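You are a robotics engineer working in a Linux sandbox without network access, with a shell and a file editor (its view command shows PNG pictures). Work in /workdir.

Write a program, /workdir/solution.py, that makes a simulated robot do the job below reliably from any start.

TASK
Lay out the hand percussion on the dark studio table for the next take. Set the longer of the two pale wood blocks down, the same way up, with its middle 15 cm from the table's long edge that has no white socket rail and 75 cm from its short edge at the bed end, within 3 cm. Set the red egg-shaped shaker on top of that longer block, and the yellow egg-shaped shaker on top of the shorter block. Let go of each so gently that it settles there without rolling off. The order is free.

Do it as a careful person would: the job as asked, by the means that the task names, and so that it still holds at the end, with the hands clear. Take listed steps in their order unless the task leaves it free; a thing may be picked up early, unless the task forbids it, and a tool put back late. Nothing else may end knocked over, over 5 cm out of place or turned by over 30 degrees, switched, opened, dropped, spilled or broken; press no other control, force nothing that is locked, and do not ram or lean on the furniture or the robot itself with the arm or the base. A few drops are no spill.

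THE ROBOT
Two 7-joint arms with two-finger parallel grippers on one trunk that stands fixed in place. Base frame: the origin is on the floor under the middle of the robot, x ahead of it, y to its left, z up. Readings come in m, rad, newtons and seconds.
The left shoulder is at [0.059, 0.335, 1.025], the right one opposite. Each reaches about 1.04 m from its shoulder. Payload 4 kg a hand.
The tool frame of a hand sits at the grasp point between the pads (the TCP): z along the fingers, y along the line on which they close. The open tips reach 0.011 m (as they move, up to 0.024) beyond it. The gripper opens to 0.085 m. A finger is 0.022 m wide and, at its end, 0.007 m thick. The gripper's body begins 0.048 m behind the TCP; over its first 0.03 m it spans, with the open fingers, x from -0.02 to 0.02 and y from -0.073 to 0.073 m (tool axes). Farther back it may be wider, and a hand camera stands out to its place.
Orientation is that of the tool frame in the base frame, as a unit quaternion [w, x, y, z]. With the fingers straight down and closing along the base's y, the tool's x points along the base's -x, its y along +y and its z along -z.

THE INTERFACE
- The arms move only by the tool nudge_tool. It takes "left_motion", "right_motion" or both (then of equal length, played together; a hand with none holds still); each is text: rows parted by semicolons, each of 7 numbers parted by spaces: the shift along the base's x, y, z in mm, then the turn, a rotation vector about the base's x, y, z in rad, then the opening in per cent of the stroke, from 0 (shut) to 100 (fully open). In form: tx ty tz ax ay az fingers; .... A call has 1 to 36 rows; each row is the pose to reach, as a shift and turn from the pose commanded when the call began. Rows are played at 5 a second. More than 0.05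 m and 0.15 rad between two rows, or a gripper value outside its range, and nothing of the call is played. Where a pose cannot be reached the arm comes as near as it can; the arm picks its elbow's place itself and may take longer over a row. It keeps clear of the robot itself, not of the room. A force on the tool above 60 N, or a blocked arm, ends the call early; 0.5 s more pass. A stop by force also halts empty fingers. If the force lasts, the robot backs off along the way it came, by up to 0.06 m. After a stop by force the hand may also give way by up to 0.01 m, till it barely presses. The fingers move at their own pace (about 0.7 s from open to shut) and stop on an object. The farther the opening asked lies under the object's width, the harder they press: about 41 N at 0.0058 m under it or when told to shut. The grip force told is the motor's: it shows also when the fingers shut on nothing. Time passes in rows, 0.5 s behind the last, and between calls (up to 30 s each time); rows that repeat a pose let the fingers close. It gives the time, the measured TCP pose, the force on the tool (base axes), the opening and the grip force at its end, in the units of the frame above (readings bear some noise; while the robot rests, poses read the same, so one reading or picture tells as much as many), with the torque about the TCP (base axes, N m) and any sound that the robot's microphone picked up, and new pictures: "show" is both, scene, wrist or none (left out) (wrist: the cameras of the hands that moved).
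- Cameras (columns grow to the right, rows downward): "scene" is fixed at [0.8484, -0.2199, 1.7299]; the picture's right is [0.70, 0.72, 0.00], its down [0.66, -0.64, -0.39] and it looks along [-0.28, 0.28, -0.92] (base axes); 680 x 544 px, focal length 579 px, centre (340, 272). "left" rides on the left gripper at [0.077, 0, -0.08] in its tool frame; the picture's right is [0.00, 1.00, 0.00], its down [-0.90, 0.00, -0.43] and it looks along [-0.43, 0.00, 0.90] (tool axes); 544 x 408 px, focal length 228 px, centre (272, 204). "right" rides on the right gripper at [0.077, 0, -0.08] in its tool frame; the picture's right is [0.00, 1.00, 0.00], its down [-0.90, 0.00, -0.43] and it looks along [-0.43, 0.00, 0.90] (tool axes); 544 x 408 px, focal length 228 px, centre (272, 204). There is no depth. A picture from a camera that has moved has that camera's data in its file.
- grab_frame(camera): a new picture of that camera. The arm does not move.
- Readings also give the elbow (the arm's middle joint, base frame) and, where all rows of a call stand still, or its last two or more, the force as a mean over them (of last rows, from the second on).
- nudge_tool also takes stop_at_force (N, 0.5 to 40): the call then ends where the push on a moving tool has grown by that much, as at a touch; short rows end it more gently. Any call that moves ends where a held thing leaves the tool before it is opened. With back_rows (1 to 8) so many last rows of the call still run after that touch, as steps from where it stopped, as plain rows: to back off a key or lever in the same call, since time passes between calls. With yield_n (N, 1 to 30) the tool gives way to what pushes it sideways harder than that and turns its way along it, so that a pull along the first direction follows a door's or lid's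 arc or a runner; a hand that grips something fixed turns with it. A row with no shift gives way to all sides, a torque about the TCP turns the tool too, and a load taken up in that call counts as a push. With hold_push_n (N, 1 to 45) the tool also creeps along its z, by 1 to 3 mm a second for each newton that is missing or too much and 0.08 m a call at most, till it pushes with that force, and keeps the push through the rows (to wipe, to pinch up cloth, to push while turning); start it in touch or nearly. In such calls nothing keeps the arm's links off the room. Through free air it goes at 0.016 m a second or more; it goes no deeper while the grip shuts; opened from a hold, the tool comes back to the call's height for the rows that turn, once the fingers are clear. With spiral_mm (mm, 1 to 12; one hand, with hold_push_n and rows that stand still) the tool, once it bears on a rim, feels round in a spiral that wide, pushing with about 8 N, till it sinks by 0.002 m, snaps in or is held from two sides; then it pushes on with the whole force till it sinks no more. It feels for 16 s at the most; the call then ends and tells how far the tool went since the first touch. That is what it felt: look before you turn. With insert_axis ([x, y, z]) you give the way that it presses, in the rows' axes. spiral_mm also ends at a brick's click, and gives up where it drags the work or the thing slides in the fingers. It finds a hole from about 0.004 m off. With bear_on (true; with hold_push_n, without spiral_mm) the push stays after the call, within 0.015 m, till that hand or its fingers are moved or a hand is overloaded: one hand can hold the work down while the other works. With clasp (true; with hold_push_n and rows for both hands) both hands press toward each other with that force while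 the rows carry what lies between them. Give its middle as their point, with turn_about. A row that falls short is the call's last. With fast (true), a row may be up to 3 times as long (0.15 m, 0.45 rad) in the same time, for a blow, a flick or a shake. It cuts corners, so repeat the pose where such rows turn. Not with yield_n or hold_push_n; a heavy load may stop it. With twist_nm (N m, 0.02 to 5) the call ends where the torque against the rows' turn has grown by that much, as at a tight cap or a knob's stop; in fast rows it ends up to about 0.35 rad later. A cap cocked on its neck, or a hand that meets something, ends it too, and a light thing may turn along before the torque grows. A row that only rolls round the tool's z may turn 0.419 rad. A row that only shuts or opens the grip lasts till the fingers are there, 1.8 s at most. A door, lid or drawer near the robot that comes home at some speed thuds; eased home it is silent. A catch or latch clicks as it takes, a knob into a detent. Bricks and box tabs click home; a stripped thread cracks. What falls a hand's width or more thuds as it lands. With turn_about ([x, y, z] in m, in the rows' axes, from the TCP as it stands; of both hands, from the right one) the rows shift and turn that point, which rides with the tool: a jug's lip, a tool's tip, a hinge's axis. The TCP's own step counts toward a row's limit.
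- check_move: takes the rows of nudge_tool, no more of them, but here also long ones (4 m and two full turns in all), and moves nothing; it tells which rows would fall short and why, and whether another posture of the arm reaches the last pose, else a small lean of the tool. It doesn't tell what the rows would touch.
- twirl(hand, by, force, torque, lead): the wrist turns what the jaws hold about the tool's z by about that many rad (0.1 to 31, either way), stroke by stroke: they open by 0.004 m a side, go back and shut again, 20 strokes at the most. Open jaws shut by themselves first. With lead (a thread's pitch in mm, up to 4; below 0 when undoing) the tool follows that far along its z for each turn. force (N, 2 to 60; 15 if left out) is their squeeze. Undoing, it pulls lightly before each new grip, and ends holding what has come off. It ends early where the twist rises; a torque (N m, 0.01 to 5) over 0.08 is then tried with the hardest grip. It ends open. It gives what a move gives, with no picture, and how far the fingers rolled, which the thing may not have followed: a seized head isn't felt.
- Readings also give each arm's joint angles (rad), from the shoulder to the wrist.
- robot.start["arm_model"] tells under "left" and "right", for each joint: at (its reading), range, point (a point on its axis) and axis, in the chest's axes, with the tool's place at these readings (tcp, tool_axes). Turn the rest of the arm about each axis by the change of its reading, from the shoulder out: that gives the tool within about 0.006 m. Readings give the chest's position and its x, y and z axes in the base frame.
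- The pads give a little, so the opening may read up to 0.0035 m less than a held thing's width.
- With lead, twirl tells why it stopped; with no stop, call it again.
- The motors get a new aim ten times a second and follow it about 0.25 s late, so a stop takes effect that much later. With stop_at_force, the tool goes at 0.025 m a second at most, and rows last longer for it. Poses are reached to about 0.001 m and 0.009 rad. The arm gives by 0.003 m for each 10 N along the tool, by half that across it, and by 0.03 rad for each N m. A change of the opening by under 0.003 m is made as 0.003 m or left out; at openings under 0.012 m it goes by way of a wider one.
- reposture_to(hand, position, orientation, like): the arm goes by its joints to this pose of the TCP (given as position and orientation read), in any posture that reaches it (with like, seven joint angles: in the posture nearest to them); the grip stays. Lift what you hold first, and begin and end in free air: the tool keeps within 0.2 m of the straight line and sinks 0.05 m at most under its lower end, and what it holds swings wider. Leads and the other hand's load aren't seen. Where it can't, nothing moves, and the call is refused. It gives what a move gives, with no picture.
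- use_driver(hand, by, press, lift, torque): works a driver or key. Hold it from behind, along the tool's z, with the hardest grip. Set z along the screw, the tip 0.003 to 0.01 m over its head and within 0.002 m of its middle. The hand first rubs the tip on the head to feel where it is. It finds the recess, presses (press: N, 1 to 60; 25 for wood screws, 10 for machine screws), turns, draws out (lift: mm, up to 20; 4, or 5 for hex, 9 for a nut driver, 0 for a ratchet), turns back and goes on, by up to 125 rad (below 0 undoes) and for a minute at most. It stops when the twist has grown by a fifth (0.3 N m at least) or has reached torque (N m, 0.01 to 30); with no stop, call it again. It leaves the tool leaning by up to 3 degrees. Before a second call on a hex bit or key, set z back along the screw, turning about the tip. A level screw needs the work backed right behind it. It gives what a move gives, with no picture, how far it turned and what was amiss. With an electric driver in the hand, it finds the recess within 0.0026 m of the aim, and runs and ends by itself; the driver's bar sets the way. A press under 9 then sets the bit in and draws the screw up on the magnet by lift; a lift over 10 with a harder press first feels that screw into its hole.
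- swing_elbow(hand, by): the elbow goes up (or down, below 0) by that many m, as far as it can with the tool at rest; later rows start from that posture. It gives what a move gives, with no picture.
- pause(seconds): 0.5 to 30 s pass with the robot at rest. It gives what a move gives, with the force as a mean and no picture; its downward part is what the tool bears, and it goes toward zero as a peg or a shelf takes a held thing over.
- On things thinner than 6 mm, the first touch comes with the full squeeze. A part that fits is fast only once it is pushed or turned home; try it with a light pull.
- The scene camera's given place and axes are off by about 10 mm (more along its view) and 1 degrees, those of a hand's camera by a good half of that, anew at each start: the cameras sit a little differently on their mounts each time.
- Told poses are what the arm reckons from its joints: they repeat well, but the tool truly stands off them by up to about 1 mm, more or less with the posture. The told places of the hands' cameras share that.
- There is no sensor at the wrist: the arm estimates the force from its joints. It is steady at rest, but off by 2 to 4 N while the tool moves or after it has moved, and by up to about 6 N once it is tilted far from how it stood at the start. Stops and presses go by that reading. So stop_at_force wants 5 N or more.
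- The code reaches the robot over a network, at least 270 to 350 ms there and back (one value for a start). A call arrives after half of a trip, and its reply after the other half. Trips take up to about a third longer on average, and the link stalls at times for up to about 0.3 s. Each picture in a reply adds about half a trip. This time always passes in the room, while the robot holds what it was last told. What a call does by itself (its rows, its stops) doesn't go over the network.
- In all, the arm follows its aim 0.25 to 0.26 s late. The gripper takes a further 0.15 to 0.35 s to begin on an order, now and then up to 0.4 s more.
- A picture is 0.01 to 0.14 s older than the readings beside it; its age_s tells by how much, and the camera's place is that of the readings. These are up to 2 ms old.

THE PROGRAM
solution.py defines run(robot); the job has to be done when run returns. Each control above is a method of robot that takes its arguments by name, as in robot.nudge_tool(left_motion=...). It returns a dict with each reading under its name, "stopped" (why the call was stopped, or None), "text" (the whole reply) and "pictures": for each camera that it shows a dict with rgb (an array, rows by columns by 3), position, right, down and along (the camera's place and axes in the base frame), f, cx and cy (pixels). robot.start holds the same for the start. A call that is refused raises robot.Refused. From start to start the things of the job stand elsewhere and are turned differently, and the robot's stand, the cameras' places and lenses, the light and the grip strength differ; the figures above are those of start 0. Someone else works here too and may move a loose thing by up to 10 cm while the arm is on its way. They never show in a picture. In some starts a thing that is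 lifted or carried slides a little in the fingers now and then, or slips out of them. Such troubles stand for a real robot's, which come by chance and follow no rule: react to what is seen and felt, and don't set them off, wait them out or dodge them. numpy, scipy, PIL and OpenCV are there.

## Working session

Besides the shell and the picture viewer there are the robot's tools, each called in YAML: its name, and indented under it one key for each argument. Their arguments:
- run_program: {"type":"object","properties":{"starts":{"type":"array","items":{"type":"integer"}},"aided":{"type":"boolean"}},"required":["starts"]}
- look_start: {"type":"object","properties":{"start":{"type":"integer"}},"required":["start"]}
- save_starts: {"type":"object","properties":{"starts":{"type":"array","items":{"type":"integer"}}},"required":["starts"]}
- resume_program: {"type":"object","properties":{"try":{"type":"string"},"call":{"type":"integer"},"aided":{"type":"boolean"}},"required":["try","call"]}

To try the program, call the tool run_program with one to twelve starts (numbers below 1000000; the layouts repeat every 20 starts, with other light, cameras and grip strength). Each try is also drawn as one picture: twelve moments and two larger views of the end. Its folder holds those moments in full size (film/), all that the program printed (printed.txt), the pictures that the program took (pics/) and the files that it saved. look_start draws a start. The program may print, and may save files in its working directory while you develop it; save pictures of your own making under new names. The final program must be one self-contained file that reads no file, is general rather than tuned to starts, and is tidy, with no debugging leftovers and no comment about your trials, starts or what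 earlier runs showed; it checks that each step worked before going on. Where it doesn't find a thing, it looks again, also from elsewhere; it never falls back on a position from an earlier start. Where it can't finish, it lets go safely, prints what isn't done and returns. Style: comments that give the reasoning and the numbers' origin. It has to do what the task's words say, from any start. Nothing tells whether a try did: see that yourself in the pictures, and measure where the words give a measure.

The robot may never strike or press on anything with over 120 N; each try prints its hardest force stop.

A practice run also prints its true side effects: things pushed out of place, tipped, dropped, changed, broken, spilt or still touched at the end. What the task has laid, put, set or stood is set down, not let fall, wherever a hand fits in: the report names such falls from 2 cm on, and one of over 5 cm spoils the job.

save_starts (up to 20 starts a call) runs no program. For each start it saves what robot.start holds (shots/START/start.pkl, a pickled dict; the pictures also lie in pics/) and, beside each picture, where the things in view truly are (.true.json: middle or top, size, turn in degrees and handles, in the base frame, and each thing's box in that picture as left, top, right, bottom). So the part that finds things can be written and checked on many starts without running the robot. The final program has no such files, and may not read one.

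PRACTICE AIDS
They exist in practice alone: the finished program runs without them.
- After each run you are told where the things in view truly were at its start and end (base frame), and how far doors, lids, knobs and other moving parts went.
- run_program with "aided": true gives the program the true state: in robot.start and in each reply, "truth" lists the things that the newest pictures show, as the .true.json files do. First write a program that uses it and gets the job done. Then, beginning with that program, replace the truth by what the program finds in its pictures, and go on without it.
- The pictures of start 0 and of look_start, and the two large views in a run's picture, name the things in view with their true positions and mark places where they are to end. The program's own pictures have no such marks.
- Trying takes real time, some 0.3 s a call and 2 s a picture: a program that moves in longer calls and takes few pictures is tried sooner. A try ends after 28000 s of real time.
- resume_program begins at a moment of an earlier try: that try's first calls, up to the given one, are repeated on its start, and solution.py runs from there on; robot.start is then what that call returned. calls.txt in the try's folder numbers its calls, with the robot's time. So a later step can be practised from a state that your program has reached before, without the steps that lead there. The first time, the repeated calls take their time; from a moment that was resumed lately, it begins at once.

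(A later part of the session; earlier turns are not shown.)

```bash
cd /workdir && sed -n 450,900p solution.py
```

```text
            placed[name] = replace(thing, yaw=thing.yaw + turn)
        return dict(zip(SIDES, x[:12].reshape(2, 6))), level + x[12], placed

    def misses(x, sighting, mounts, placed):
        side, thing = sighting.view.shot.side, placed[sighting.thing.name]
        # A block looks the same from either end: take the end that this sighting took.
        thing = replace(thing, yaw=sighting.thing.yaw + wrap(
            thing.yaw - sighting.thing.yaw, math.pi) * (not thing.is_egg))
        halo = x[13 + 2 * SIDES.index(side) + thing.is_egg]
        return sighting.misses(thing, View(sighting.view.shot, mounts[side]))[sighting.hits] - halo

    # How far each unknown may be off: the mounts by the robot's description, the table's
    # height, each camera's blur round blocks and eggs (px), then each thing's place and yaw.
    spread = np.array(([0.005] * 3 + [0.01] * 3) * 2 + [0.04] + [0.5] * 4 + [0.1] * 3 * len(names))

    def residuals(x):
        mounts, _, placed = unpack(x)
        # Neighbouring outline points share their errors, so the priors get twice their weight.
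        return np.concatenate([misses(x, s, mounts, placed) for s in sightings] + [2 * x / spread])

    x = np.zeros(len(spread))
    for scale in (4.0, 1.0):    # px; the narrow second pass ignores a thing that was moved
        result = least_squares(residuals, x, loss="cauchy", f_scale=scale, x_scale=spread,
                               max_nfev=15)
        x = result.x
    return *unpack(x), float(np.median(abs(result.fun)))


@dataclass(frozen=True, eq=False)
class Edge:
    """A straight edge of the table: a point on it and its outward normal, seen from above."""
    point: np.ndarray
    normal: np.ndarray

    @property
    def along(self):
        return np.array([-self.normal[1], self.normal[0]])

    def inside(self, places):
        """How far these places lie in from the edge."""
        return (self.point - places[..., :2]) @ self.normal


def find_edge(views, level, start, bearing, turns, span, need):
    """The first long straight change of colour met on going out from a place on the table.

    Lines are tried at these turns from the bearing, over a span to either side of the way
    out. The share `need` of a line's unhidden part has to show the change.
    """
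    out, across = np.arange(0, 0.6, 0.002), np.arange(*span, 0.005)
    lines = []
    for angle in bearing + np.asarray(turns):
        way = Edge(start, np.array([math.cos(angle), math.sin(angle)]))
        places = start + out[:, None, None] * way.normal + across[:, None] * way.along
        points = np.dstack([places, np.full(places.shape[:2], level)])
        change, count = np.zeros((2, len(out) - 4, len(across)))
        for view in views:
            pixels = view.project(points)
            # Root of the brightness: a step in the shade then counts like one in the light.
            colour, seen = np.sqrt(sample(view.shot.rgb, pixels)), view.shows(pixels)
            seen = seen[4:] & seen[:-4]
            change += np.linalg.norm(colour[4:] - colour[:-4], axis=2) * seen
            count += seen
        change /= np.maximum(count, 1)
        length = (count > 0).sum(1)
        # A step of 1 is 20 grey levels on the table: more than its grain and mottling show.
        share = (change > 1).sum(1) / np.maximum(length, 0.8 * min(len(across), 100))
        for i in np.flatnonzero(share > need):
            lines.append((out[i + 2], np.sqrt(change[i]).sum() / length[i], way.normal))
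    if not lines:
        return None
    first = min(line[0] for line in lines)
    # Of the lines that cross that first change, the strongest runs right along it.
    distance, _, normal = max((line for line in lines if line[0] < first + 0.016),
                              key=lambda line: line[1])
    return Edge(start + distance * normal, normal)


def colours_beside(edge, views, level, offsets, span):
    """Hue, saturation and value seen on a strip at these offsets outward of an edge."""
    out, across = np.meshgrid(np.arange(*offsets, 0.01), np.arange(*span, 0.01))
    places = edge.point + out[..., None] * edge.normal + across[..., None] * edge.along
    points = np.dstack([places, np.full_like(out, level)])
    colours = [sample(cv2.cvtColor(view.shot.rgb / 255, cv2.COLOR_RGB2HSV), view.project(points),
                      cv2.INTER_NEAREST)[view.shows(view.project(points))] for view in views]
    return np.vstack(colours).T


# ---------------------------------------------------------------- moving

STROKE = 0.085
# The hand camera in the tool frame, and a line of sight 10 degrees above its axis: that part
# of its picture is clear of the fingers.
CAMERA = np.array([0.077, 0.0, -0.08])
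CLEAR_SIGHT = np.array([-0.27, 0.0, 0.96])
PLUMB = math.radians(25)    # the hand's tilt at which its camera looks straight down
# Joint angles of a waiting arm: the elbow up and the four rolling joints at mid-range.
POISED = [0.0, 0.4, 0.0, 1.55, 0.0, 0.8, 0.0]


class Snag(Exception):
    """A step did not go as planned."""


def orientation(heading, tilt):
    """Tool axes: the fingers lean toward the heading, under the camera, and close level."""
    return Rotation.from_euler("ZY", [heading, -tilt]).as_matrix() @ np.diag([1.0, -1.0, -1.0])


def raised(pose, by):
    return pose + [0, 0, by, 0, 0]


class Arms:
    """The two arms. A pose is the TCP's x, y and z with the hand's heading and tilt."""

    def __init__(self, robot):
        self.robot, self.state = robot, dict(robot.start)
        self.grip = dict.fromkeys(SIDES, STROKE)
        self.heading, self.shoulder = {}, {}
        for side in SIDES:
            model = robot.start["arm_model"][side]
            shoulder, elbow, wrist = np.array(model["point"])[[1, 3, 5]]
            self.shoulder[side] = shoulder + robot.start["chest position"]
            self.upper_arm, self.forearm = math.dist(shoulder, elbow), math.dist(elbow, wrist)
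            self.hand = math.dist(wrist, model["tcp"])
            # Headings are not wrapped but counted like the last joint's reading, so that
            # the way to heading 0 is the way to the middle of that joint's range.
            self.heading[side] = model["at"][6] * model["axis"][6][2]

    def tool(self, side):
        w, x, y, z = self.state[f"{side}_orientation"]
        position = np.array(self.state[f"{side}_position"])
        return position, Rotation.from_quat([x, y, z, w]).as_matrix()

    def pose(self, side):
        position, axes = self.tool(side)
        turn = wrap(math.atan2(axes[0, 1], -axes[1, 1]) - self.heading[side])
        return np.array([*position, self.heading[side] + turn, math.atan2(axes[2, 0], -axes[2, 2])])

    def opening(self, side):
        return self.state[f"{side}_opening"]

    def squeeze(self, side):
        return self.state[f"{side}_grasp_force"]

    def shot(self, side, load=None):
        return Shot(side, self.state["pictures"][side], *self.tool(side), self.opening(side), load)

    def nearest(self, place):
        """The side whose shoulder and hand together are nearest to a place."""
        return min(SIDES, key=lambda side: math.dist(self.shoulder[side][:2], place[:2])
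                   + math.dist(self.tool(side)[0][:2], place[:2]))

    def bearing(self, side, place):
        """The heading from the shoulder to a place: the one that the arm takes most easily."""
        x, y = place[:2] - self.shoulder[side][:2]
        return math.atan2(y, x)

    def wrist(self, side, pose):
        """Where the wrist has to be for a pose, from the shoulder."""
        return pose[:3] - self.hand * orientation(*pose[3:])[:, 2] - self.shoulder[side]

    def spare(self, side, pose):
        """How far the arm is short of stretched in a pose."""
        return self.upper_arm + self.forearm - np.linalg.norm(self.wrist(side, pose))

    def reaches(self, side, pose):
        """Keeps the arm 20 mm short of stretched and its last joint well off its ends."""
        return (self.spare(side, pose) > 0.02
                and abs(pose[3] - self.bearing(side, pose)) < math.radians(110))

    def bend(self, side, pose):
        """How far the hand points down from the forearm's line, with the elbow up.

        Near 0 two joints line up, and the wrist has to spin round to follow a small move.
        """
        wrist = self.wrist(side, pose)
        span = np.linalg.norm(wrist)
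        at_wrist = math.acos((span ** 2 + self.forearm ** 2 - self.upper_arm ** 2)
                             / (2 * span * self.forearm))
        lean = pose[4] * math.cos(pose[3] - math.atan2(wrist[1], wrist[0]))
        return math.acos(-wrist[2] / span) - at_wrist - lean

    def aimed(self, side, point, height, heading=0.0, tilt=PLUMB):
        """A pose that has the camera at that height over a point, looking at it.

        If it is out of reach, the camera stays back; its wide lens still takes the point in.
        """
        axes = orientation(heading, tilt)
        sight = axes @ CLEAR_SIGHT
        pose = np.array([*(point + sight * height / sight[2] - axes @ CAMERA), heading, tilt])
        for _ in range(40):
            if not self.reaches(side, pose):
                pose[:2] += 0.02 * (self.shoulder[side][:2] - pose[:2])
        return pose

    def call(self, control, **arguments):
        try:
            self.state.update(control(**arguments))
        except self.robot.Refused as refusal:
            raise Snag(f"a move was refused: {refusal}") from refusal
        return self.state["stopped"]

    def play(self, rows, **options):
        motions = {f"{side}_motion": "; ".join(" ".join(f"{v:.4f}" for v in row) for row in part)
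                   for side, part in rows.items()}
        return self.call(self.robot.nudge_tool, **motions, **options)

    def poise(self, side, pose):
        """Brings the arm back to its waiting posture: from move to move the elbow creeps."""
        if np.max(abs(np.subtract(self.state[f"{side}_joint angles"], POISED))) > 0.4:
            x, y, z, w = Rotation.from_matrix(orientation(*pose[3:])).as_quat().tolist()
            self.call(self.robot.reposture_to, hand=side, position=pose[:3].tolist(),
                      orientation=[w, x, y, z], like=POISED)
            self.heading[side] = pose[3]

    def move(self, goals, step=0.04, look=False, touch=None):
        """Takes the hands straight to their goal poses, by `step` a row.

        Tells whether a push of `touch` newtons ended the move; any other early end is a Snag.
        """
        starts = {side: self.pose(side) for side in goals}
        ways = {side: goals[side] - starts[side] for side in goals}
        # The steps keep a margin under a row's limits of 0.05 m and 0.15 rad.
        count = math.ceil(max(max(np.linalg.norm(way[:3]) / step, np.linalg.norm(way[3:]) / 0.125)
                              for way in ways.values()) + 1e-6)
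        # A last row at rest lets the arm catch up before its picture is taken.
        shares = np.append(np.arange(1, count + 1) / count, [1.0] * look)
        parts = np.array_split(shares, math.ceil(len(shares) / 36))
        for part in parts:
            poses = {side: starts[side] + part[:, None] * ways[side] for side in goals}
            options = {"stop_at_force": touch} if touch else {}
            if look and part is parts[-1]:
                options["show"] = "wrist"
            stopped = self.play({side: [self.row(side, pose) for pose in poses[side]]
                                 for side in goals}, **options)
            for side in goals:
                self.heading[side] = poses[side][len(part) // 2, 3]
            if stopped and touch and "force" in stopped:
                return True
            if stopped:
                raise Snag(f"a move was cut short: {stopped}")
        # Several times the 1 mm and 0.009 rad to which the arm reaches a pose. A push that
        # stays just under `touch` holds it back by up to 4 mm more.
        tolerance = [0.008 if touch else 0.004] * 3 + [0.05] * 2
        for side, goal in goals.items():
            if np.any(abs(self.pose(side) - goal) > tolerance):
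                raise Snag(f"the {side} hand fell short")
        return False

    def row(self, side, pose):
        position, axes = self.tool(side)
        turn = Rotation.from_matrix(orientation(*pose[3:]) @ axes.T).as_rotvec()
        return [*(1000 * (pose[:3] - position)), *turn, 100 * self.grip[side] / STROKE]

    def fingers(self, side, opening, rows=1, **options):
        """Opens or shuts the fingers; more rows make it gentler."""
        openings = np.linspace(self.grip[side], opening, rows + 1)[1:]
        self.grip[side] = opening
        self.play({side: [[0] * 6 + [100 * width / STROKE] for width in openings]}, **options)


# ---------------------------------------------------------------- planning

HEADINGS = np.radians(np.arange(-180, 180, 10))
TILTS = np.radians(np.arange(10, 41, 5))    # steeper, the arm is short; flatter, the wrist is low
HOVER, NEAR = 0.125, 0.06                   # heights over a grasp from which it is checked
AMPLE = 0.015                               # room that is several times the errors of seeing


@cache
def hand_points(opening):
    return np.vstack([box_points(lo, hi) for lo, hi in hand_boxes(opening)])


def holding(thing, heading, tilt):
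    """The pose that has a thing between the pads.

    The shut fingertips hang up to 24 mm under the TCP; 29 mm keeps them off what the thing
    stands on. A standing egg is taken higher, with its waist in the middle of the pads.
    """
    rise = (0.033 if thing.is_round else 0.029) - thing.half_height
    along = orientation(heading, tilt)[:, 2]
    return np.array([*(thing.centre + along * rise / along[2]), heading, tilt])


def room(points, pose, obstacles):
    """Least distance from points that ride with the tool to the obstacles, AMPLE at most."""
    points = pose[:3] + points @ orientation(*pose[3:]).T
    return min([AMPLE] + [thing.distance(points).min() for thing in obstacles
                          if math.dist(thing.centre[:2], pose[:2]) < 0.3])


@dataclass(frozen=True, eq=False)
class Grasp:
    """A hand at a thing: the opening before and after the hold, and the pose."""
    thing: Thing
    side: str
    opening: float
    pose: np.ndarray

    @cached_property
    def load(self):
        """Points on the thing, in the tool frame."""
        thing = self.thing
        points = EGG_MESH if thing.is_egg else box_points(-thing.size / 2, thing.size / 2)
        return (thing.world(points) - self.pose[:3]) @ orientation(*self.pose[3:])

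    @property
    def width(self):
        return np.ptp(self.load[:, 1])

    @cached_property
    def points(self):
        return np.vstack([hand_points(self.opening), self.load])


def best_pose(arms, side, thing, headings, tilt, points, obstacles, preferred):
    """The merit and pose of the best way to hold a thing where it is, or None.

    The merit is the room around the hand, less 2 mm for each radian off the preferred heading,
    up to 6 mm for a wrist that is nearly straight, and up to 4 mm for an arm that has no reach
    left for a correction.
    """
    bearing = arms.bearing(side, thing.centre)
    best = None
    for heading in sorted(bearing + wrap(headings - bearing), key=lambda h: abs(h - preferred)):
        cost = 0.002 * abs(heading - preferred)
        if best and best[0] >= AMPLE - cost:
            break
        pose = holding(thing, heading, tilt)
        if arms.reaches(side, pose) and arms.reaches(side, raised(pose, HOVER)):
            gap = room(points, pose, obstacles)
            cost += np.interp(arms.bend(side, pose), [0.0, 0.3], [0.006, 0.0])
            cost += np.interp(arms.spare(side, raised(pose, HOVER)), [0.02, 0.035], [0.004, 0.0])
            # Under 3 mm, the errors of seeing may turn a gap into a touch.
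            if gap > 0.003 and not (best and best[0] >= gap - cost):
                best = gap - cost, pose
    return best


def plan_release(arms, grasp, target, things):
    """The merit and pose of the best way to set a held thing down as the target, or None."""
    obstacles = [t for t in things if t.name != target.name and not t.bears(target)]
    preferred = grasp.pose[3]
    for block in things:
        if target.lean and block.bears(target):
            # A lying egg rolls across its axis: give it the block's length to do so.
            preferred += wrap(block.yaw + math.pi / 2 - target.yaw, math.pi)
    return best_pose(arms, grasp.side, target, grasp.pose[3] + HEADINGS, grasp.pose[4],
                     grasp.points, obstacles, preferred)


def plan_grasp(arms, thing, target, things, sides, preferred_tilt):
    """The grasp that leaves the most room at both ends of the way, or None.

    Its tilt serves at both ends, so that the thing stays the same way up.
    """
    obstacles = [t for t in things if t.name != thing.name and not t.bears(thing)]
    across = HEADINGS if thing.is_round else thing.yaw + np.array([0, math.pi])
    # Where a lying egg cannot be taken across, fingers opened for its length take it any way.
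    ways = [(across, thing.size[1])] + [(HEADINGS, thing.size[2])] * bool(thing.lean)
    plays = 0.026, 0.014    # 13 mm to spare at each finger, or 7 mm where neighbours are close
    options = []
    for side, (headings, width), play, tilt in itertools.product(sides, ways, plays, TILTS):
        opening = min(width + play, STROKE)
        pick = best_pose(arms, side, thing, headings, tilt, hand_points(opening), obstacles,
                         arms.bearing(side, thing.centre))
        grasp = pick and Grasp(thing, side, opening, pick[1])
        release = grasp and plan_release(arms, grasp, target, things)
        if release:
            # The tighter end counts most; the rest breaks ties by a millimetre or two.
            tight, wide = sorted([pick[0], release[0]])
            options.append((tight + 0.3 * wide + 0.2 * (play - width)
                            - 0.01 * abs(tilt - preferred_tilt)
                            - 0.01 * math.dist(thing.centre, arms.shoulder[side]), grasp))
    return max(options, key=lambda option: option[0])[1] if options else None


def carrying_height(grasp, start, end, things):
    """The lowest TCP height at which hand and load pass from pose to pose with ample room.

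    It begins 40 mm over the table, clear of leads and the like, and at 130 mm it is over an
    egg on a block. Carried low, a thing that slips has little way to fall.
    """
    obstacles = [t for t in things if t.name != grasp.thing.name]
    for height in grasp.pose[2] + np.arange(0.04, 0.13, 0.005):
        way = np.linspace(start, end, 24)
        way[:, 2] = height
        if all(room(grasp.points, pose, obstacles) >= AMPLE for pose in way):
            break
    return height


# ---------------------------------------------------------------- the job

FROM_LONG_EDGE, FROM_BED_END = 0.15, 0.75
BEARERS = {"yellow egg": "short block", "red egg": "long block"}
# The long block goes to its place bare; only then does it get its egg.
STEPS = ("yellow egg", "long block", "red egg")
USUAL_LEVEL = 0.74      # a table's usual height, taken only until this one is measured
WORK_DEPTH = 0.45       # how far in from the near edge the arms reach
HAND_ROOM = 0.09        # the open hand's half span of 73 mm, and some to spare
# Camera height (m), heading and tilt (degrees) of views that differ enough to calibrate by.
# They keep the fingers 0.15 m or more over a table whose height is not known yet.
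CALIBRATION_VIEWS = ((0.30, 60, 42), (0.30, 40, 8), (0.30, -40, 8), (0.30, -60, 42))


class Job:
    def __init__(self, robot):
        self.arms = Arms(robot)
        self.mounts = dict.fromkeys(SIDES)
        self.level = USUAL_LEVEL
        self.front, self.ends = None, []    # the table's near edge and its short edges
        self.goal = None
        self.parking = None     # where the red egg is being set aside, if it is
        self.things = {}
        self.whereabouts = {}   # where each thing was last seen or felt

    # ------------------------------------------------------------ looking

    def station(self, side):
        """Where a hand waits: before its shoulder, with a view of its half of the table."""
        return np.array([0.64, self.arms.shoulder[side][1], self.level + 0.29, 0.0, PLUMB])

    def look(self, goals, **options):
        self.arms.move(goals, look=True, **options)
        return [self.view(side) for side in goals]

    def view(self, side, load=None):
        return View(self.arms.shot(side, load), self.mounts[side])

    def stand_by(self, sides=SIDES):
        """Sends these hands to their stations, with the arms in their waiting posture."""
        goals = {side: self.station(side) for side in sides
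                 if math.dist(self.arms.pose(side), self.station(side)) > 0.03}
        try:
            if goals:
                self.arms.move(goals)
        finally:
            for side in sides:
                self.arms.poise(side, self.station(side))

    def make_way(self, side):
        self.stand_by([other for other in SIDES if other != side])

    def may_be(self, name, places):
        """Whether the thing may be at these places."""
        possible = np.ones(places.shape[:-1], bool)
        if self.front:
```

```bash
cd /workdir && sed -n 900,1347p solution.py
```

```text
        if self.front:
            # Not off the table: the floor is of pale wood too.
            possible &= abs(self.front.inside(places) - WORK_DEPTH / 2) < WORK_DEPTH / 2 + 0.01
        for end in self.ends:
            possible &= end.inside(places) > -0.01
        if name in self.things:
            # Someone may move it by 0.1 m; if it is farther off, `find` starts afresh.
            possible &= np.linalg.norm(places - self.things[name].centre[:2], axis=-1) < 0.15
        return possible

    def sight(self, name, view):
        """A sighting of the thing, where it was or else anywhere in the view, or None."""
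        # Apparent size gives a range to some 15 mm; the usual table height is as far off again.
        slack = 0.03 if view.calibrated else 0.06
        if name in self.things:
            known = self.things[name]
            if match(known, view, 0.002).share < 0.4:
                return None
            sighting = fit(known, view)
            if (sighting.quality > (SURE if known.is_egg else LIKELY)
                    and abs(sighting.thing.foot - known.foot) < slack):
                return sighting
        # An egg may stand on the table or a block's height above it.
        rise = SIZES["long block"][2] / 2 * (name in EGGS and view.calibrated)
        return search(name, view, self.level + rise, slack + rise, partial(self.may_be, name))

    def settled(self, sighting):
        """The sighted thing on what bears it: the table or, for an egg, perhaps a block."""
        low = sighting.on(self.level)
        for block in self.things.values():
            if sighting.view.calibrated and block.bears(sighting.on(block.top)):
                # Glare makes an egg look up to 10 mm too low: the divide lies under half way.
                if sighting.thing.foot > self.level + 0.016 or block.distance(low.centre) < 0.01:
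                    return sighting.on(block.top)
        return low

    def observe(self, view, held=None):
        """Takes note of the things that a view shows, and gives their sightings by name."""
        seen = {}
        for name in BLOCKS + EGGS:
            sighting = None if name == held else self.sight(name, view)
            if sighting:
                seen[name] = sighting
                self.things[name] = self.settled(sighting)
                self.whereabouts[name] = self.things[name].centre
        return seen

    def lookouts(self, name):
        """Places to look for a thing from: around where it was, then along the whole table."""
        views = []
        if name in self.whereabouts:
            place = self.whereabouts[name][:2]
            views += [(place, 0.27, 0.0), (place, 0.36, 0.7), (place, 0.36, -0.7)]
        middle = self.front.point - FROM_LONG_EDGE * self.front.normal
        for heading in (0.0, 0.7):
            views += [(np.array([middle[0], y]), 0.36, heading) for y in (0.55, 0.2, -0.2, -0.55)]
        for place, height, heading in views:
            side = self.arms.nearest(place)
            yield side, self.arms.aimed(side, np.append(place, self.level), height, heading)

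    def find(self, name, *others):
        """Looks until the thing is seen, and then for those others that did not show with it."""
        for side, pose in self.lookouts(name):
            self.make_way(side)
            seen = self.observe(*self.look({side: pose}))
            if name in seen:
                break
            self.things.pop(name, None)
        else:
            raise Snag(f"the {name} is nowhere to be seen")
        for other in set(others) - seen.keys():
            self.find(other)

    # ------------------------------------------------------------ measuring the table

    def find_front(self, views):
        """Finds the table's long edge on the robot's side, going out from among the eggs."""
        eggs = [self.things[name].centre[:2] for name in EGGS if name in self.things]
        if not eggs:
            raise Snag("no shaker is in view")
        # 50 mm farther in, the start is clear of the edge even if the eggs are at it.
        front = find_edge(views, self.level, np.mean(eggs, 0) + [0.05, 0.0], math.pi,
                          np.radians(np.arange(-15, 16)), (-0.4, 0.4), need=0.6)
        if front is None:
            raise Snag("the table's near edge is not to be seen")
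        _, _, value = colours_beside(front, views, self.level, (-0.08, -0.01), (-0.4, 0.4))
        if np.median(value) > 0.85:
            raise Snag("the near edge has the white rail; the bare one is out of reach")
        self.front = front

    def survey(self, shift):
        """Finds the things, the table's height and near edge, and the cameras' mount errors."""
        self.mounts, self.front, self.things = dict.fromkeys(SIDES), None, {}
        overview = self.look({side: self.station(side) + [shift, 0, 0, 0, 0] for side in SIDES})
        for view, name in itertools.product(overview, EGGS):
            sighting = self.sight(name, view)
            if sighting:
                self.things[name] = sighting.on(self.level)
        self.find_front(overview)
        sightings = [s for view in overview for s in self.observe(view).values()]
        aims = {}
        for side in SIDES:
            near = [t.centre for t in self.things.values() if self.arms.nearest(t.centre) == side]
            x, y, _ = np.mean(near, 0) if near else self.station(side)[:3]
            # 0.22 m or more to their own sides, the hands stay well apart.
            aims[side] = np.array([x + shift, math.copysign(max(abs(y), 0.22), y), self.level])
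        for height, *angles in CALIBRATION_VIEWS:
            for view in self.look({side: self.arms.aimed(side, aims[side], height,
                                                         *np.radians(angles)) for side in SIDES}):
                sightings += self.observe(view).values()
        # Each camera needs its six unknowns fixed from at least four views.
        for side in SIDES:
            if len({id(s.view) for s in sightings if s.view.shot.side == side}) < 4:
                raise Snag(f"the {side} camera saw too little to be calibrated")
        mounts, level, things, miss = adjust(sightings, self.things, self.level)
        # Edges are found to about 0.3 px; twice that means that something has moved meanwhile.
        if miss > 0.6:
            raise Snag("the views do not agree")
        self.mounts, self.level, self.things = mounts, level, things
        self.find_front([View(view.shot, mounts[view.shot.side]) for view in overview])

    def find_goal(self, shift):
        """Finds the table's short edges, and the block's place from the one at the bed."""
        front, self.ends, beds = self.front, [], []
        self.stand_by()
        ways = dict(zip(SIDES, (-front.along, front.along)))
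        # The bed end has to lie FROM_BED_END out from a place that the arms can reach.
        corners = {side: front.point + way * (FROM_BED_END - 0.05 + shift - front.point @ way)
                   for side, way in ways.items()}
        views = self.look({
            side: self.arms.aimed(side, np.append(corner - 0.12 * front.normal, self.level), 0.36)
            for side, corner in corners.items()})
        for view, way, corner in zip(views, ways.values(), corners.values()):
            # The table is a rectangle, and its gear lies more than 0.28 m in from the front.
            end = find_edge([view], self.level, corner - 0.3 * way - 0.15 * front.normal,
                            math.atan2(way[1], way[0]), np.radians([-1, 0, 1]), (-0.13, 0.13),
                            need=0.8)
            if end is None:
                continue
            self.ends.append(end)
            # The bed's cover is a dull red, of a hue near 0 degrees; the floor's is over 30.
            hue, sat, _ = colours_beside(end, [view], self.level, (0.02, 0.15), (-0.15, 0.15))
            if hue.size and np.mean((abs(wrap(hue, 360)) < 17) & (sat > 0.2)) > 0.4:
                beds.append(end)
        if len(beds) != 1:
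            raise Snag("it is not plain to see which short edge has the bed beyond it")
        edges = {front: FROM_LONG_EDGE, beds[0]: FROM_BED_END}
        self.goal = np.linalg.solve([edge.normal for edge in edges],
                                    [edge.point @ edge.normal - way for edge, way in edges.items()])

    # ------------------------------------------------------------ moving a thing

    def done(self, name):
        """Whether the thing was last seen where the task wants it."""
        thing = self.things.get(name)
        if thing and name == "long block":
            # Half of the 30 mm allowed; the other half is for the errors of measuring.
            return math.dist(thing.centre[:2], self.goal) < 0.015
        block = self.things.get(BEARERS.get(name))
        return bool(thing and block and block.bears(thing, margin=0.012))

    def gap_to_way(self, egg):
        """How far an egg's middle is from the ground that the long block has to pass over."""
        block = self.things["long block"]
        way = np.linspace([0, 0, 0], self.target("long block").centre - block.centre, 50)
        return block.distance(egg.resting(self.level).centre - way).min()

    def room_around(self, egg):
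        """How far an egg's middle is from the other things and from the table's ends."""
        return min([end.inside(egg.centre) for end in self.ends]
                   + [t.distance(egg.centre) for t in self.things.values() if t.name != egg.name])

    def open_places(self, egg, side):
        """The egg at each open place that this hand reaches, as far in as the goal."""
        for offset in np.arange(-0.7, 0.7, 0.02):
            there = egg.resting(self.level, self.goal + offset * self.front.along)
            pose = holding(there, self.arms.bearing(side, there.centre), PLUMB)
            if self.room_around(there) > HAND_ROOM and self.arms.reaches(side, raised(pose, HOVER)):
                yield there

    def parking_place(self, egg):
        """The handiest open place for an egg off the long block's way."""
        places = [there.centre[:2]
                  for there in self.open_places(egg, "left" if egg.centre[1] > 0 else "right")
                  if self.gap_to_way(there) > HAND_ROOM]
        if not places:
            raise Snag(f"there is no free place for the {egg.name}")
        return min(places, key=lambda p: math.dist(p, egg.centre[:2]) + math.dist(p, self.goal))

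    def target(self, name):
        """The thing as it is to be set down."""
        thing = self.things[name]
        if name == "long block":
            return thing.resting(self.level, self.goal)
        if self.parking is not None:
            return thing.resting(self.level, self.parking)
        block = self.things[BEARERS[name]]
        return thing.resting(block.top, block.centre)

    def confirm(self, thing, side, tolerance):
        """Makes sure from the hand's newest picture that a thing is where it was taken to be."""
        if thing.name not in self.observe(self.view(side)):
            self.things.pop(thing.name)
            raise Snag(f"the {thing.name} is not where it was")
        if self.things[thing.name].shift_from(thing) > tolerance:
            raise Snag(f"the {thing.name} has moved")
        return self.things[thing.name]

    def choose_grasp(self, thing, sides, tilt):
        """A grasp that serves to take the thing to its target."""
        target = self.target(thing.name)
        grasp = plan_grasp(self.arms, thing, target, self.things.values(), sides, tilt)
        if grasp is None:
            # What is within the open hand's half span of either place may have gone meanwhile.
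            for other in list(self.things.values()):
                if min(other.distance(thing.centre), other.distance(target.centre)) < 0.073:
                    self.attempt(self.find, other.name)
            raise Snag(f"there is no room or reach to move the {thing.name}")
        return grasp

    def approach(self, name, tilt):
        """Brings an open hand round the thing, checking on the way that it is still there."""
        arms, thing = self.arms, self.things[name]
        self.stand_by()
        grasp = self.choose_grasp(thing, SIDES, tilt)
        side = grasp.side
        arms.grip[side] = grasp.opening
        arms.move({side: raised(grasp.pose, HOVER)}, look=True)
        # Seen from afar a place is good to 10 mm, from right above to 2 or 3 mm.
        thing = self.confirm(thing, side, 0.015)
        grasp = self.choose_grasp(thing, [side], tilt)
        arms.grip[side] = grasp.opening
        arms.move({side: raised(grasp.pose, HOVER)})
        arms.move({side: raised(grasp.pose, NEAR)}, step=0.03, look=True)
        self.confirm(thing, side, 0.005)
        # 10 N is well over the 4 N by which the force reading errs in motion.
        if arms.move({side: grasp.pose}, step=0.005, look=True, touch=10):
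            raise Snag(f"the hand met something beside the {name}")
        self.confirm(thing, side, 0.007)
        return grasp

    def holds(self, grasp):
        """Whether the fingers press at the thing's width, less up to 4 mm that the pads give."""
        return (abs(self.arms.opening(grasp.side) - grasp.width) < 0.005
                and self.arms.squeeze(grasp.side) > 5)

    def take_hold(self, grasp):
        """Shuts the fingers: lightly on a hollow egg, with their whole force on wood."""
        # Nearly shut, then slowly, so that the pads centre the thing without a knock.
        self.arms.fingers(grasp.side, grasp.width + 0.004)
        self.arms.fingers(grasp.side, grasp.width - 0.006, rows=3)
        # The gripper may leave out a change of under 3 mm, so it goes on by 4 mm till it grips.
        for under in (0.010, 0.014):
            if not grasp.thing.is_egg or self.arms.squeeze(grasp.side) < 12:
                self.arms.fingers(grasp.side, grasp.width - under)
        if not self.holds(grasp):
            raise Snag(f"the fingers missed the {grasp.thing.name}")

    def carry(self, grasp, pose, **options):
        """Moves the loaded hand as Arms.move does, and makes sure that the load came along."""
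        try:
            return self.arms.move({grasp.side: pose}, **options)
        finally:
            self.whereabouts[grasp.thing.name] = self.arms.pose(grasp.side)[:3]
            if not self.holds(grasp):
                raise Snag(f"the {grasp.thing.name} is not in the fingers")

    def bring(self, grasp, target):
        """Carries the load over to the target, and gives the pose in which to let it go.

        `target` is a function, as the block that an egg is to go on may be moved meanwhile.
        """
        side, name = grasp.side, grasp.thing.name
        for attempt in range(4):
            planned = target()
            release = plan_release(self.arms, grasp, planned, self.things.values())
            if release is None:
                break
            start, end = self.arms.pose(side), release[1]
            bearers = {t.name for t in self.things.values() if t.bears(planned)}
            # From 50 mm short, a block that is to bear the load lies ahead of it in the picture.
            ahead = np.array([math.cos(end[3]), math.sin(end[3]), 0, 0, 0])
            short = end - 0.05 * ahead if bearers else end
            height = max(carrying_height(grasp, a, b, self.things.values())
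                         for a, b in ((start, short), (short, end)))
            # Each further look is from higher up, where more of the table shows.
            height += 0.04 * attempt
            start, short, over = (raised(pose, height - pose[2]) for pose in (start, short, end))
            self.carry(grasp, start, step=0.015)
            self.carry(grasp, short, step=0.025, look=True)
            if (bearers <= self.observe(self.view(side, grasp.load), held=name).keys()
                    and math.dist(target().centre, planned.centre) < 0.008):
                release = plan_release(self.arms, grasp, target(), self.things.values())
                if release and abs(release[1][3] - end[3]) < 0.4:
                    self.carry(grasp, raised(release[1], height - release[1][2]), step=0.015)
                    return release[1]
        raise Snag(f"the place for the {name} is not clear")

    def touch_down(self, grasp, pose):
        """Lowers the load until it bears; it may have slid in the fingers, so by touch."""
        if not self.carry(grasp, raised(pose, 0.008), step=0.005, touch=10):
            # Rows of 1 mm and the least force that the arm can feel make the touch gentle.
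            # Should the load slide instead, the fingertips themselves land within 12 mm.
            if not self.carry(grasp, raised(pose, -0.012), step=0.001, touch=5):
                raise Snag(f"nothing bears the {grasp.thing.name} where it was to go")
        first = self.arms.pose(grasp.side)
        if first[2] > pose[2] + 0.004:
            # That is early. The force reading errs by nearly as much as a touch: feel again.
            self.carry(grasp, raised(first, 0.002), step=0.002)
            self.carry(grasp, raised(pose, -0.012), step=0.001, touch=5)
            # A load cannot have slid by more than the pads are long.
            if self.arms.pose(grasp.side)[2] > pose[2] + 0.036:
                raise Snag(f"something is under the {grasp.thing.name}")

    def ease(self, grasp):
        """Gives a held egg a millimetre of play, and watches till it has come to rest.

        The pads may have drawn it a few degrees askew. Set free at once, it would rock over on
        its small foot and roll away; with the pads this close, it rights itself between them.
        """
        opening = self.arms.opening(grasp.side) + 0.001
        maps = []
        for _ in range(12):     # about a second each; rocking dies down in two or three
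            self.arms.fingers(grasp.side, opening, show="wrist")
            maps.append(self.arms.shot(grasp.side).contrast[grasp.thing.name])
            # Grain and flicker stay under 30 levels; rocking changes over 100 px of rim by more.
            # Two pictures may catch the same phase of a swing, so three have to agree.
            if len(maps) >= 3 and np.sum(np.ptp(maps[-3:], axis=0) > 30) < 30:
                return

    def let_go(self, grasp):
        """Opens the fingers slowly and lifts the hand off."""
        if grasp.thing.is_egg and self.holds(grasp):
            self.ease(grasp)
        self.arms.fingers(grasp.side, grasp.opening, rows=5)
        self.rise(grasp.side)

    def rise(self, side):
        """Lifts an empty hand straight up, clear even of an egg on a block."""
        pose = self.arms.pose(side)
        if pose[2] < self.level + 0.15:
            self.arms.move({side: raised(pose, self.level + 0.16 - pose[2])}, step=0.015)

    def transfer(self, name, tilt):
        """Moves a thing to its target. If that fails, it is put back where it was taken."""
        grasp = self.approach(name, tilt)
        try:
            self.take_hold(grasp)
            width = self.arms.opening(grasp.side)
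            self.touch_down(grasp, self.bring(grasp, lambda: self.target(name)))
            # The opening reads steady in a sound grip; a step in it means that the load has slid.
            slid = abs(self.arms.opening(grasp.side) - width) > 0.00015
            if slid and grasp.thing.is_round and self.parking is None:
                print(f"the {name} has slid in the fingers and is set down beside its block")
                self.set_aside(grasp)
        except Snag:
            if self.holds(grasp):
                self.put_back(grasp)
            raise
        finally:
            del self.things[name]
            self.let_go(grasp)

    def set_aside(self, grasp):
        """Takes an egg that may be askew to open table, from where it can be taken anew.

        If it falls over there, no harm is done; on a block it would roll off.
        """
        hand = self.arms.pose(grasp.side)[:3]
        # Falling over, it rocks on toward its tip and sweeps up to twice its length.
        there = min(self.open_places(grasp.thing, grasp.side), default=grasp.thing,
                    key=lambda egg: (max(2 * EGG_SIZE[2] - self.room_around(egg), 0),
                                     math.dist(egg.centre, hand)))
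        self.touch_down(grasp, self.bring(grasp, lambda: there))

    def put_back(self, grasp):
        """Sets the load down where it came from or, failing that, right where the hand is."""
        try:
            self.touch_down(grasp, self.bring(grasp, lambda: grasp.thing))
        except Snag:
            pose = self.arms.pose(grasp.side)
            self.carry(grasp, raised(pose, self.level + 0.02 - pose[2]), step=0.002, touch=5)

    # ------------------------------------------------------------ the whole

    def attempt(self, action, *arguments):
        """Tells whether the action went through; if not, says why and lifts the hands clear."""
        try:
            action(*arguments)
            return True
        except Snag as trouble:
            print(trouble)
        for side in SIDES:
            with contextlib.suppress(Snag):
                self.rise(side)
        return False

    def step(self, name, tilt):
        """Finds what a step needs and, unless it is done, moves its thing and looks at it."""
        for needed in (BEARERS.get(name, name), name):
            if needed not in self.things:
                self.find(needed)
        if self.done(name):
            return
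        self.parking = None
        if name == "long block":
            if "red egg" not in self.things:
                self.attempt(self.find, "red egg")
            egg = self.things.get("red egg")
            # An egg that is struck rolls off the table, so the block keeps 40 mm from its shell.
            if egg and self.gap_to_way(egg) < egg.size[0] / 2 + 0.04:
                name, self.parking = egg.name, self.parking_place(egg)
        self.transfer(name, tilt)
        self.find(name, BEARERS.get(name, name))

    def undone(self):
        return [name for name in STEPS if self.goal is None or not self.done(name)]

    def work(self):
        # A measurement that fails is taken again from a few centimetres to either side, where
        # the fingers and the glare cover other parts of the table.
        shifts = 0.0, -0.06, 0.06, -0.04, 0.04, -0.08
        for measure in (self.survey, self.find_goal):
            if not any(self.attempt(measure, shift) for shift in shifts):
                return
        # A thing that moves or slips costs a turn or two. Later turns prefer other tilts of
        # the hand, which see the thing in another light and take it in another way.
        turns = {name: [PLUMB + offset for offset in (0, 0, 0, -0.17, 0.17, 0, -0.17, 0.17, 0, 0)]
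                 for name in STEPS}
        for _ in range(3):
            while ready := [name for name in self.undone() if turns[name]
                            and (name != "red egg" or self.done("long block"))]:
                self.attempt(self.step, ready[0], turns[ready[0]].pop(0))
            # Something may have been moved since: look at both pairs once more from above.
            for pair in BEARERS.items():
                self.attempt(self.find, *pair)
            if not any(turns[name] for name in self.undone()):
                return


def run(robot):
    job = Job(robot)
    job.work()
    job.attempt(job.stand_by)
    for name in STEPS:
        place = f"on the {BEARERS[name]}" if name in BEARERS else "at its place"
        print(f"NOT DONE: the {name} is not {place}" if name in job.undone()
              else f"done: the {name} is {place}")
```

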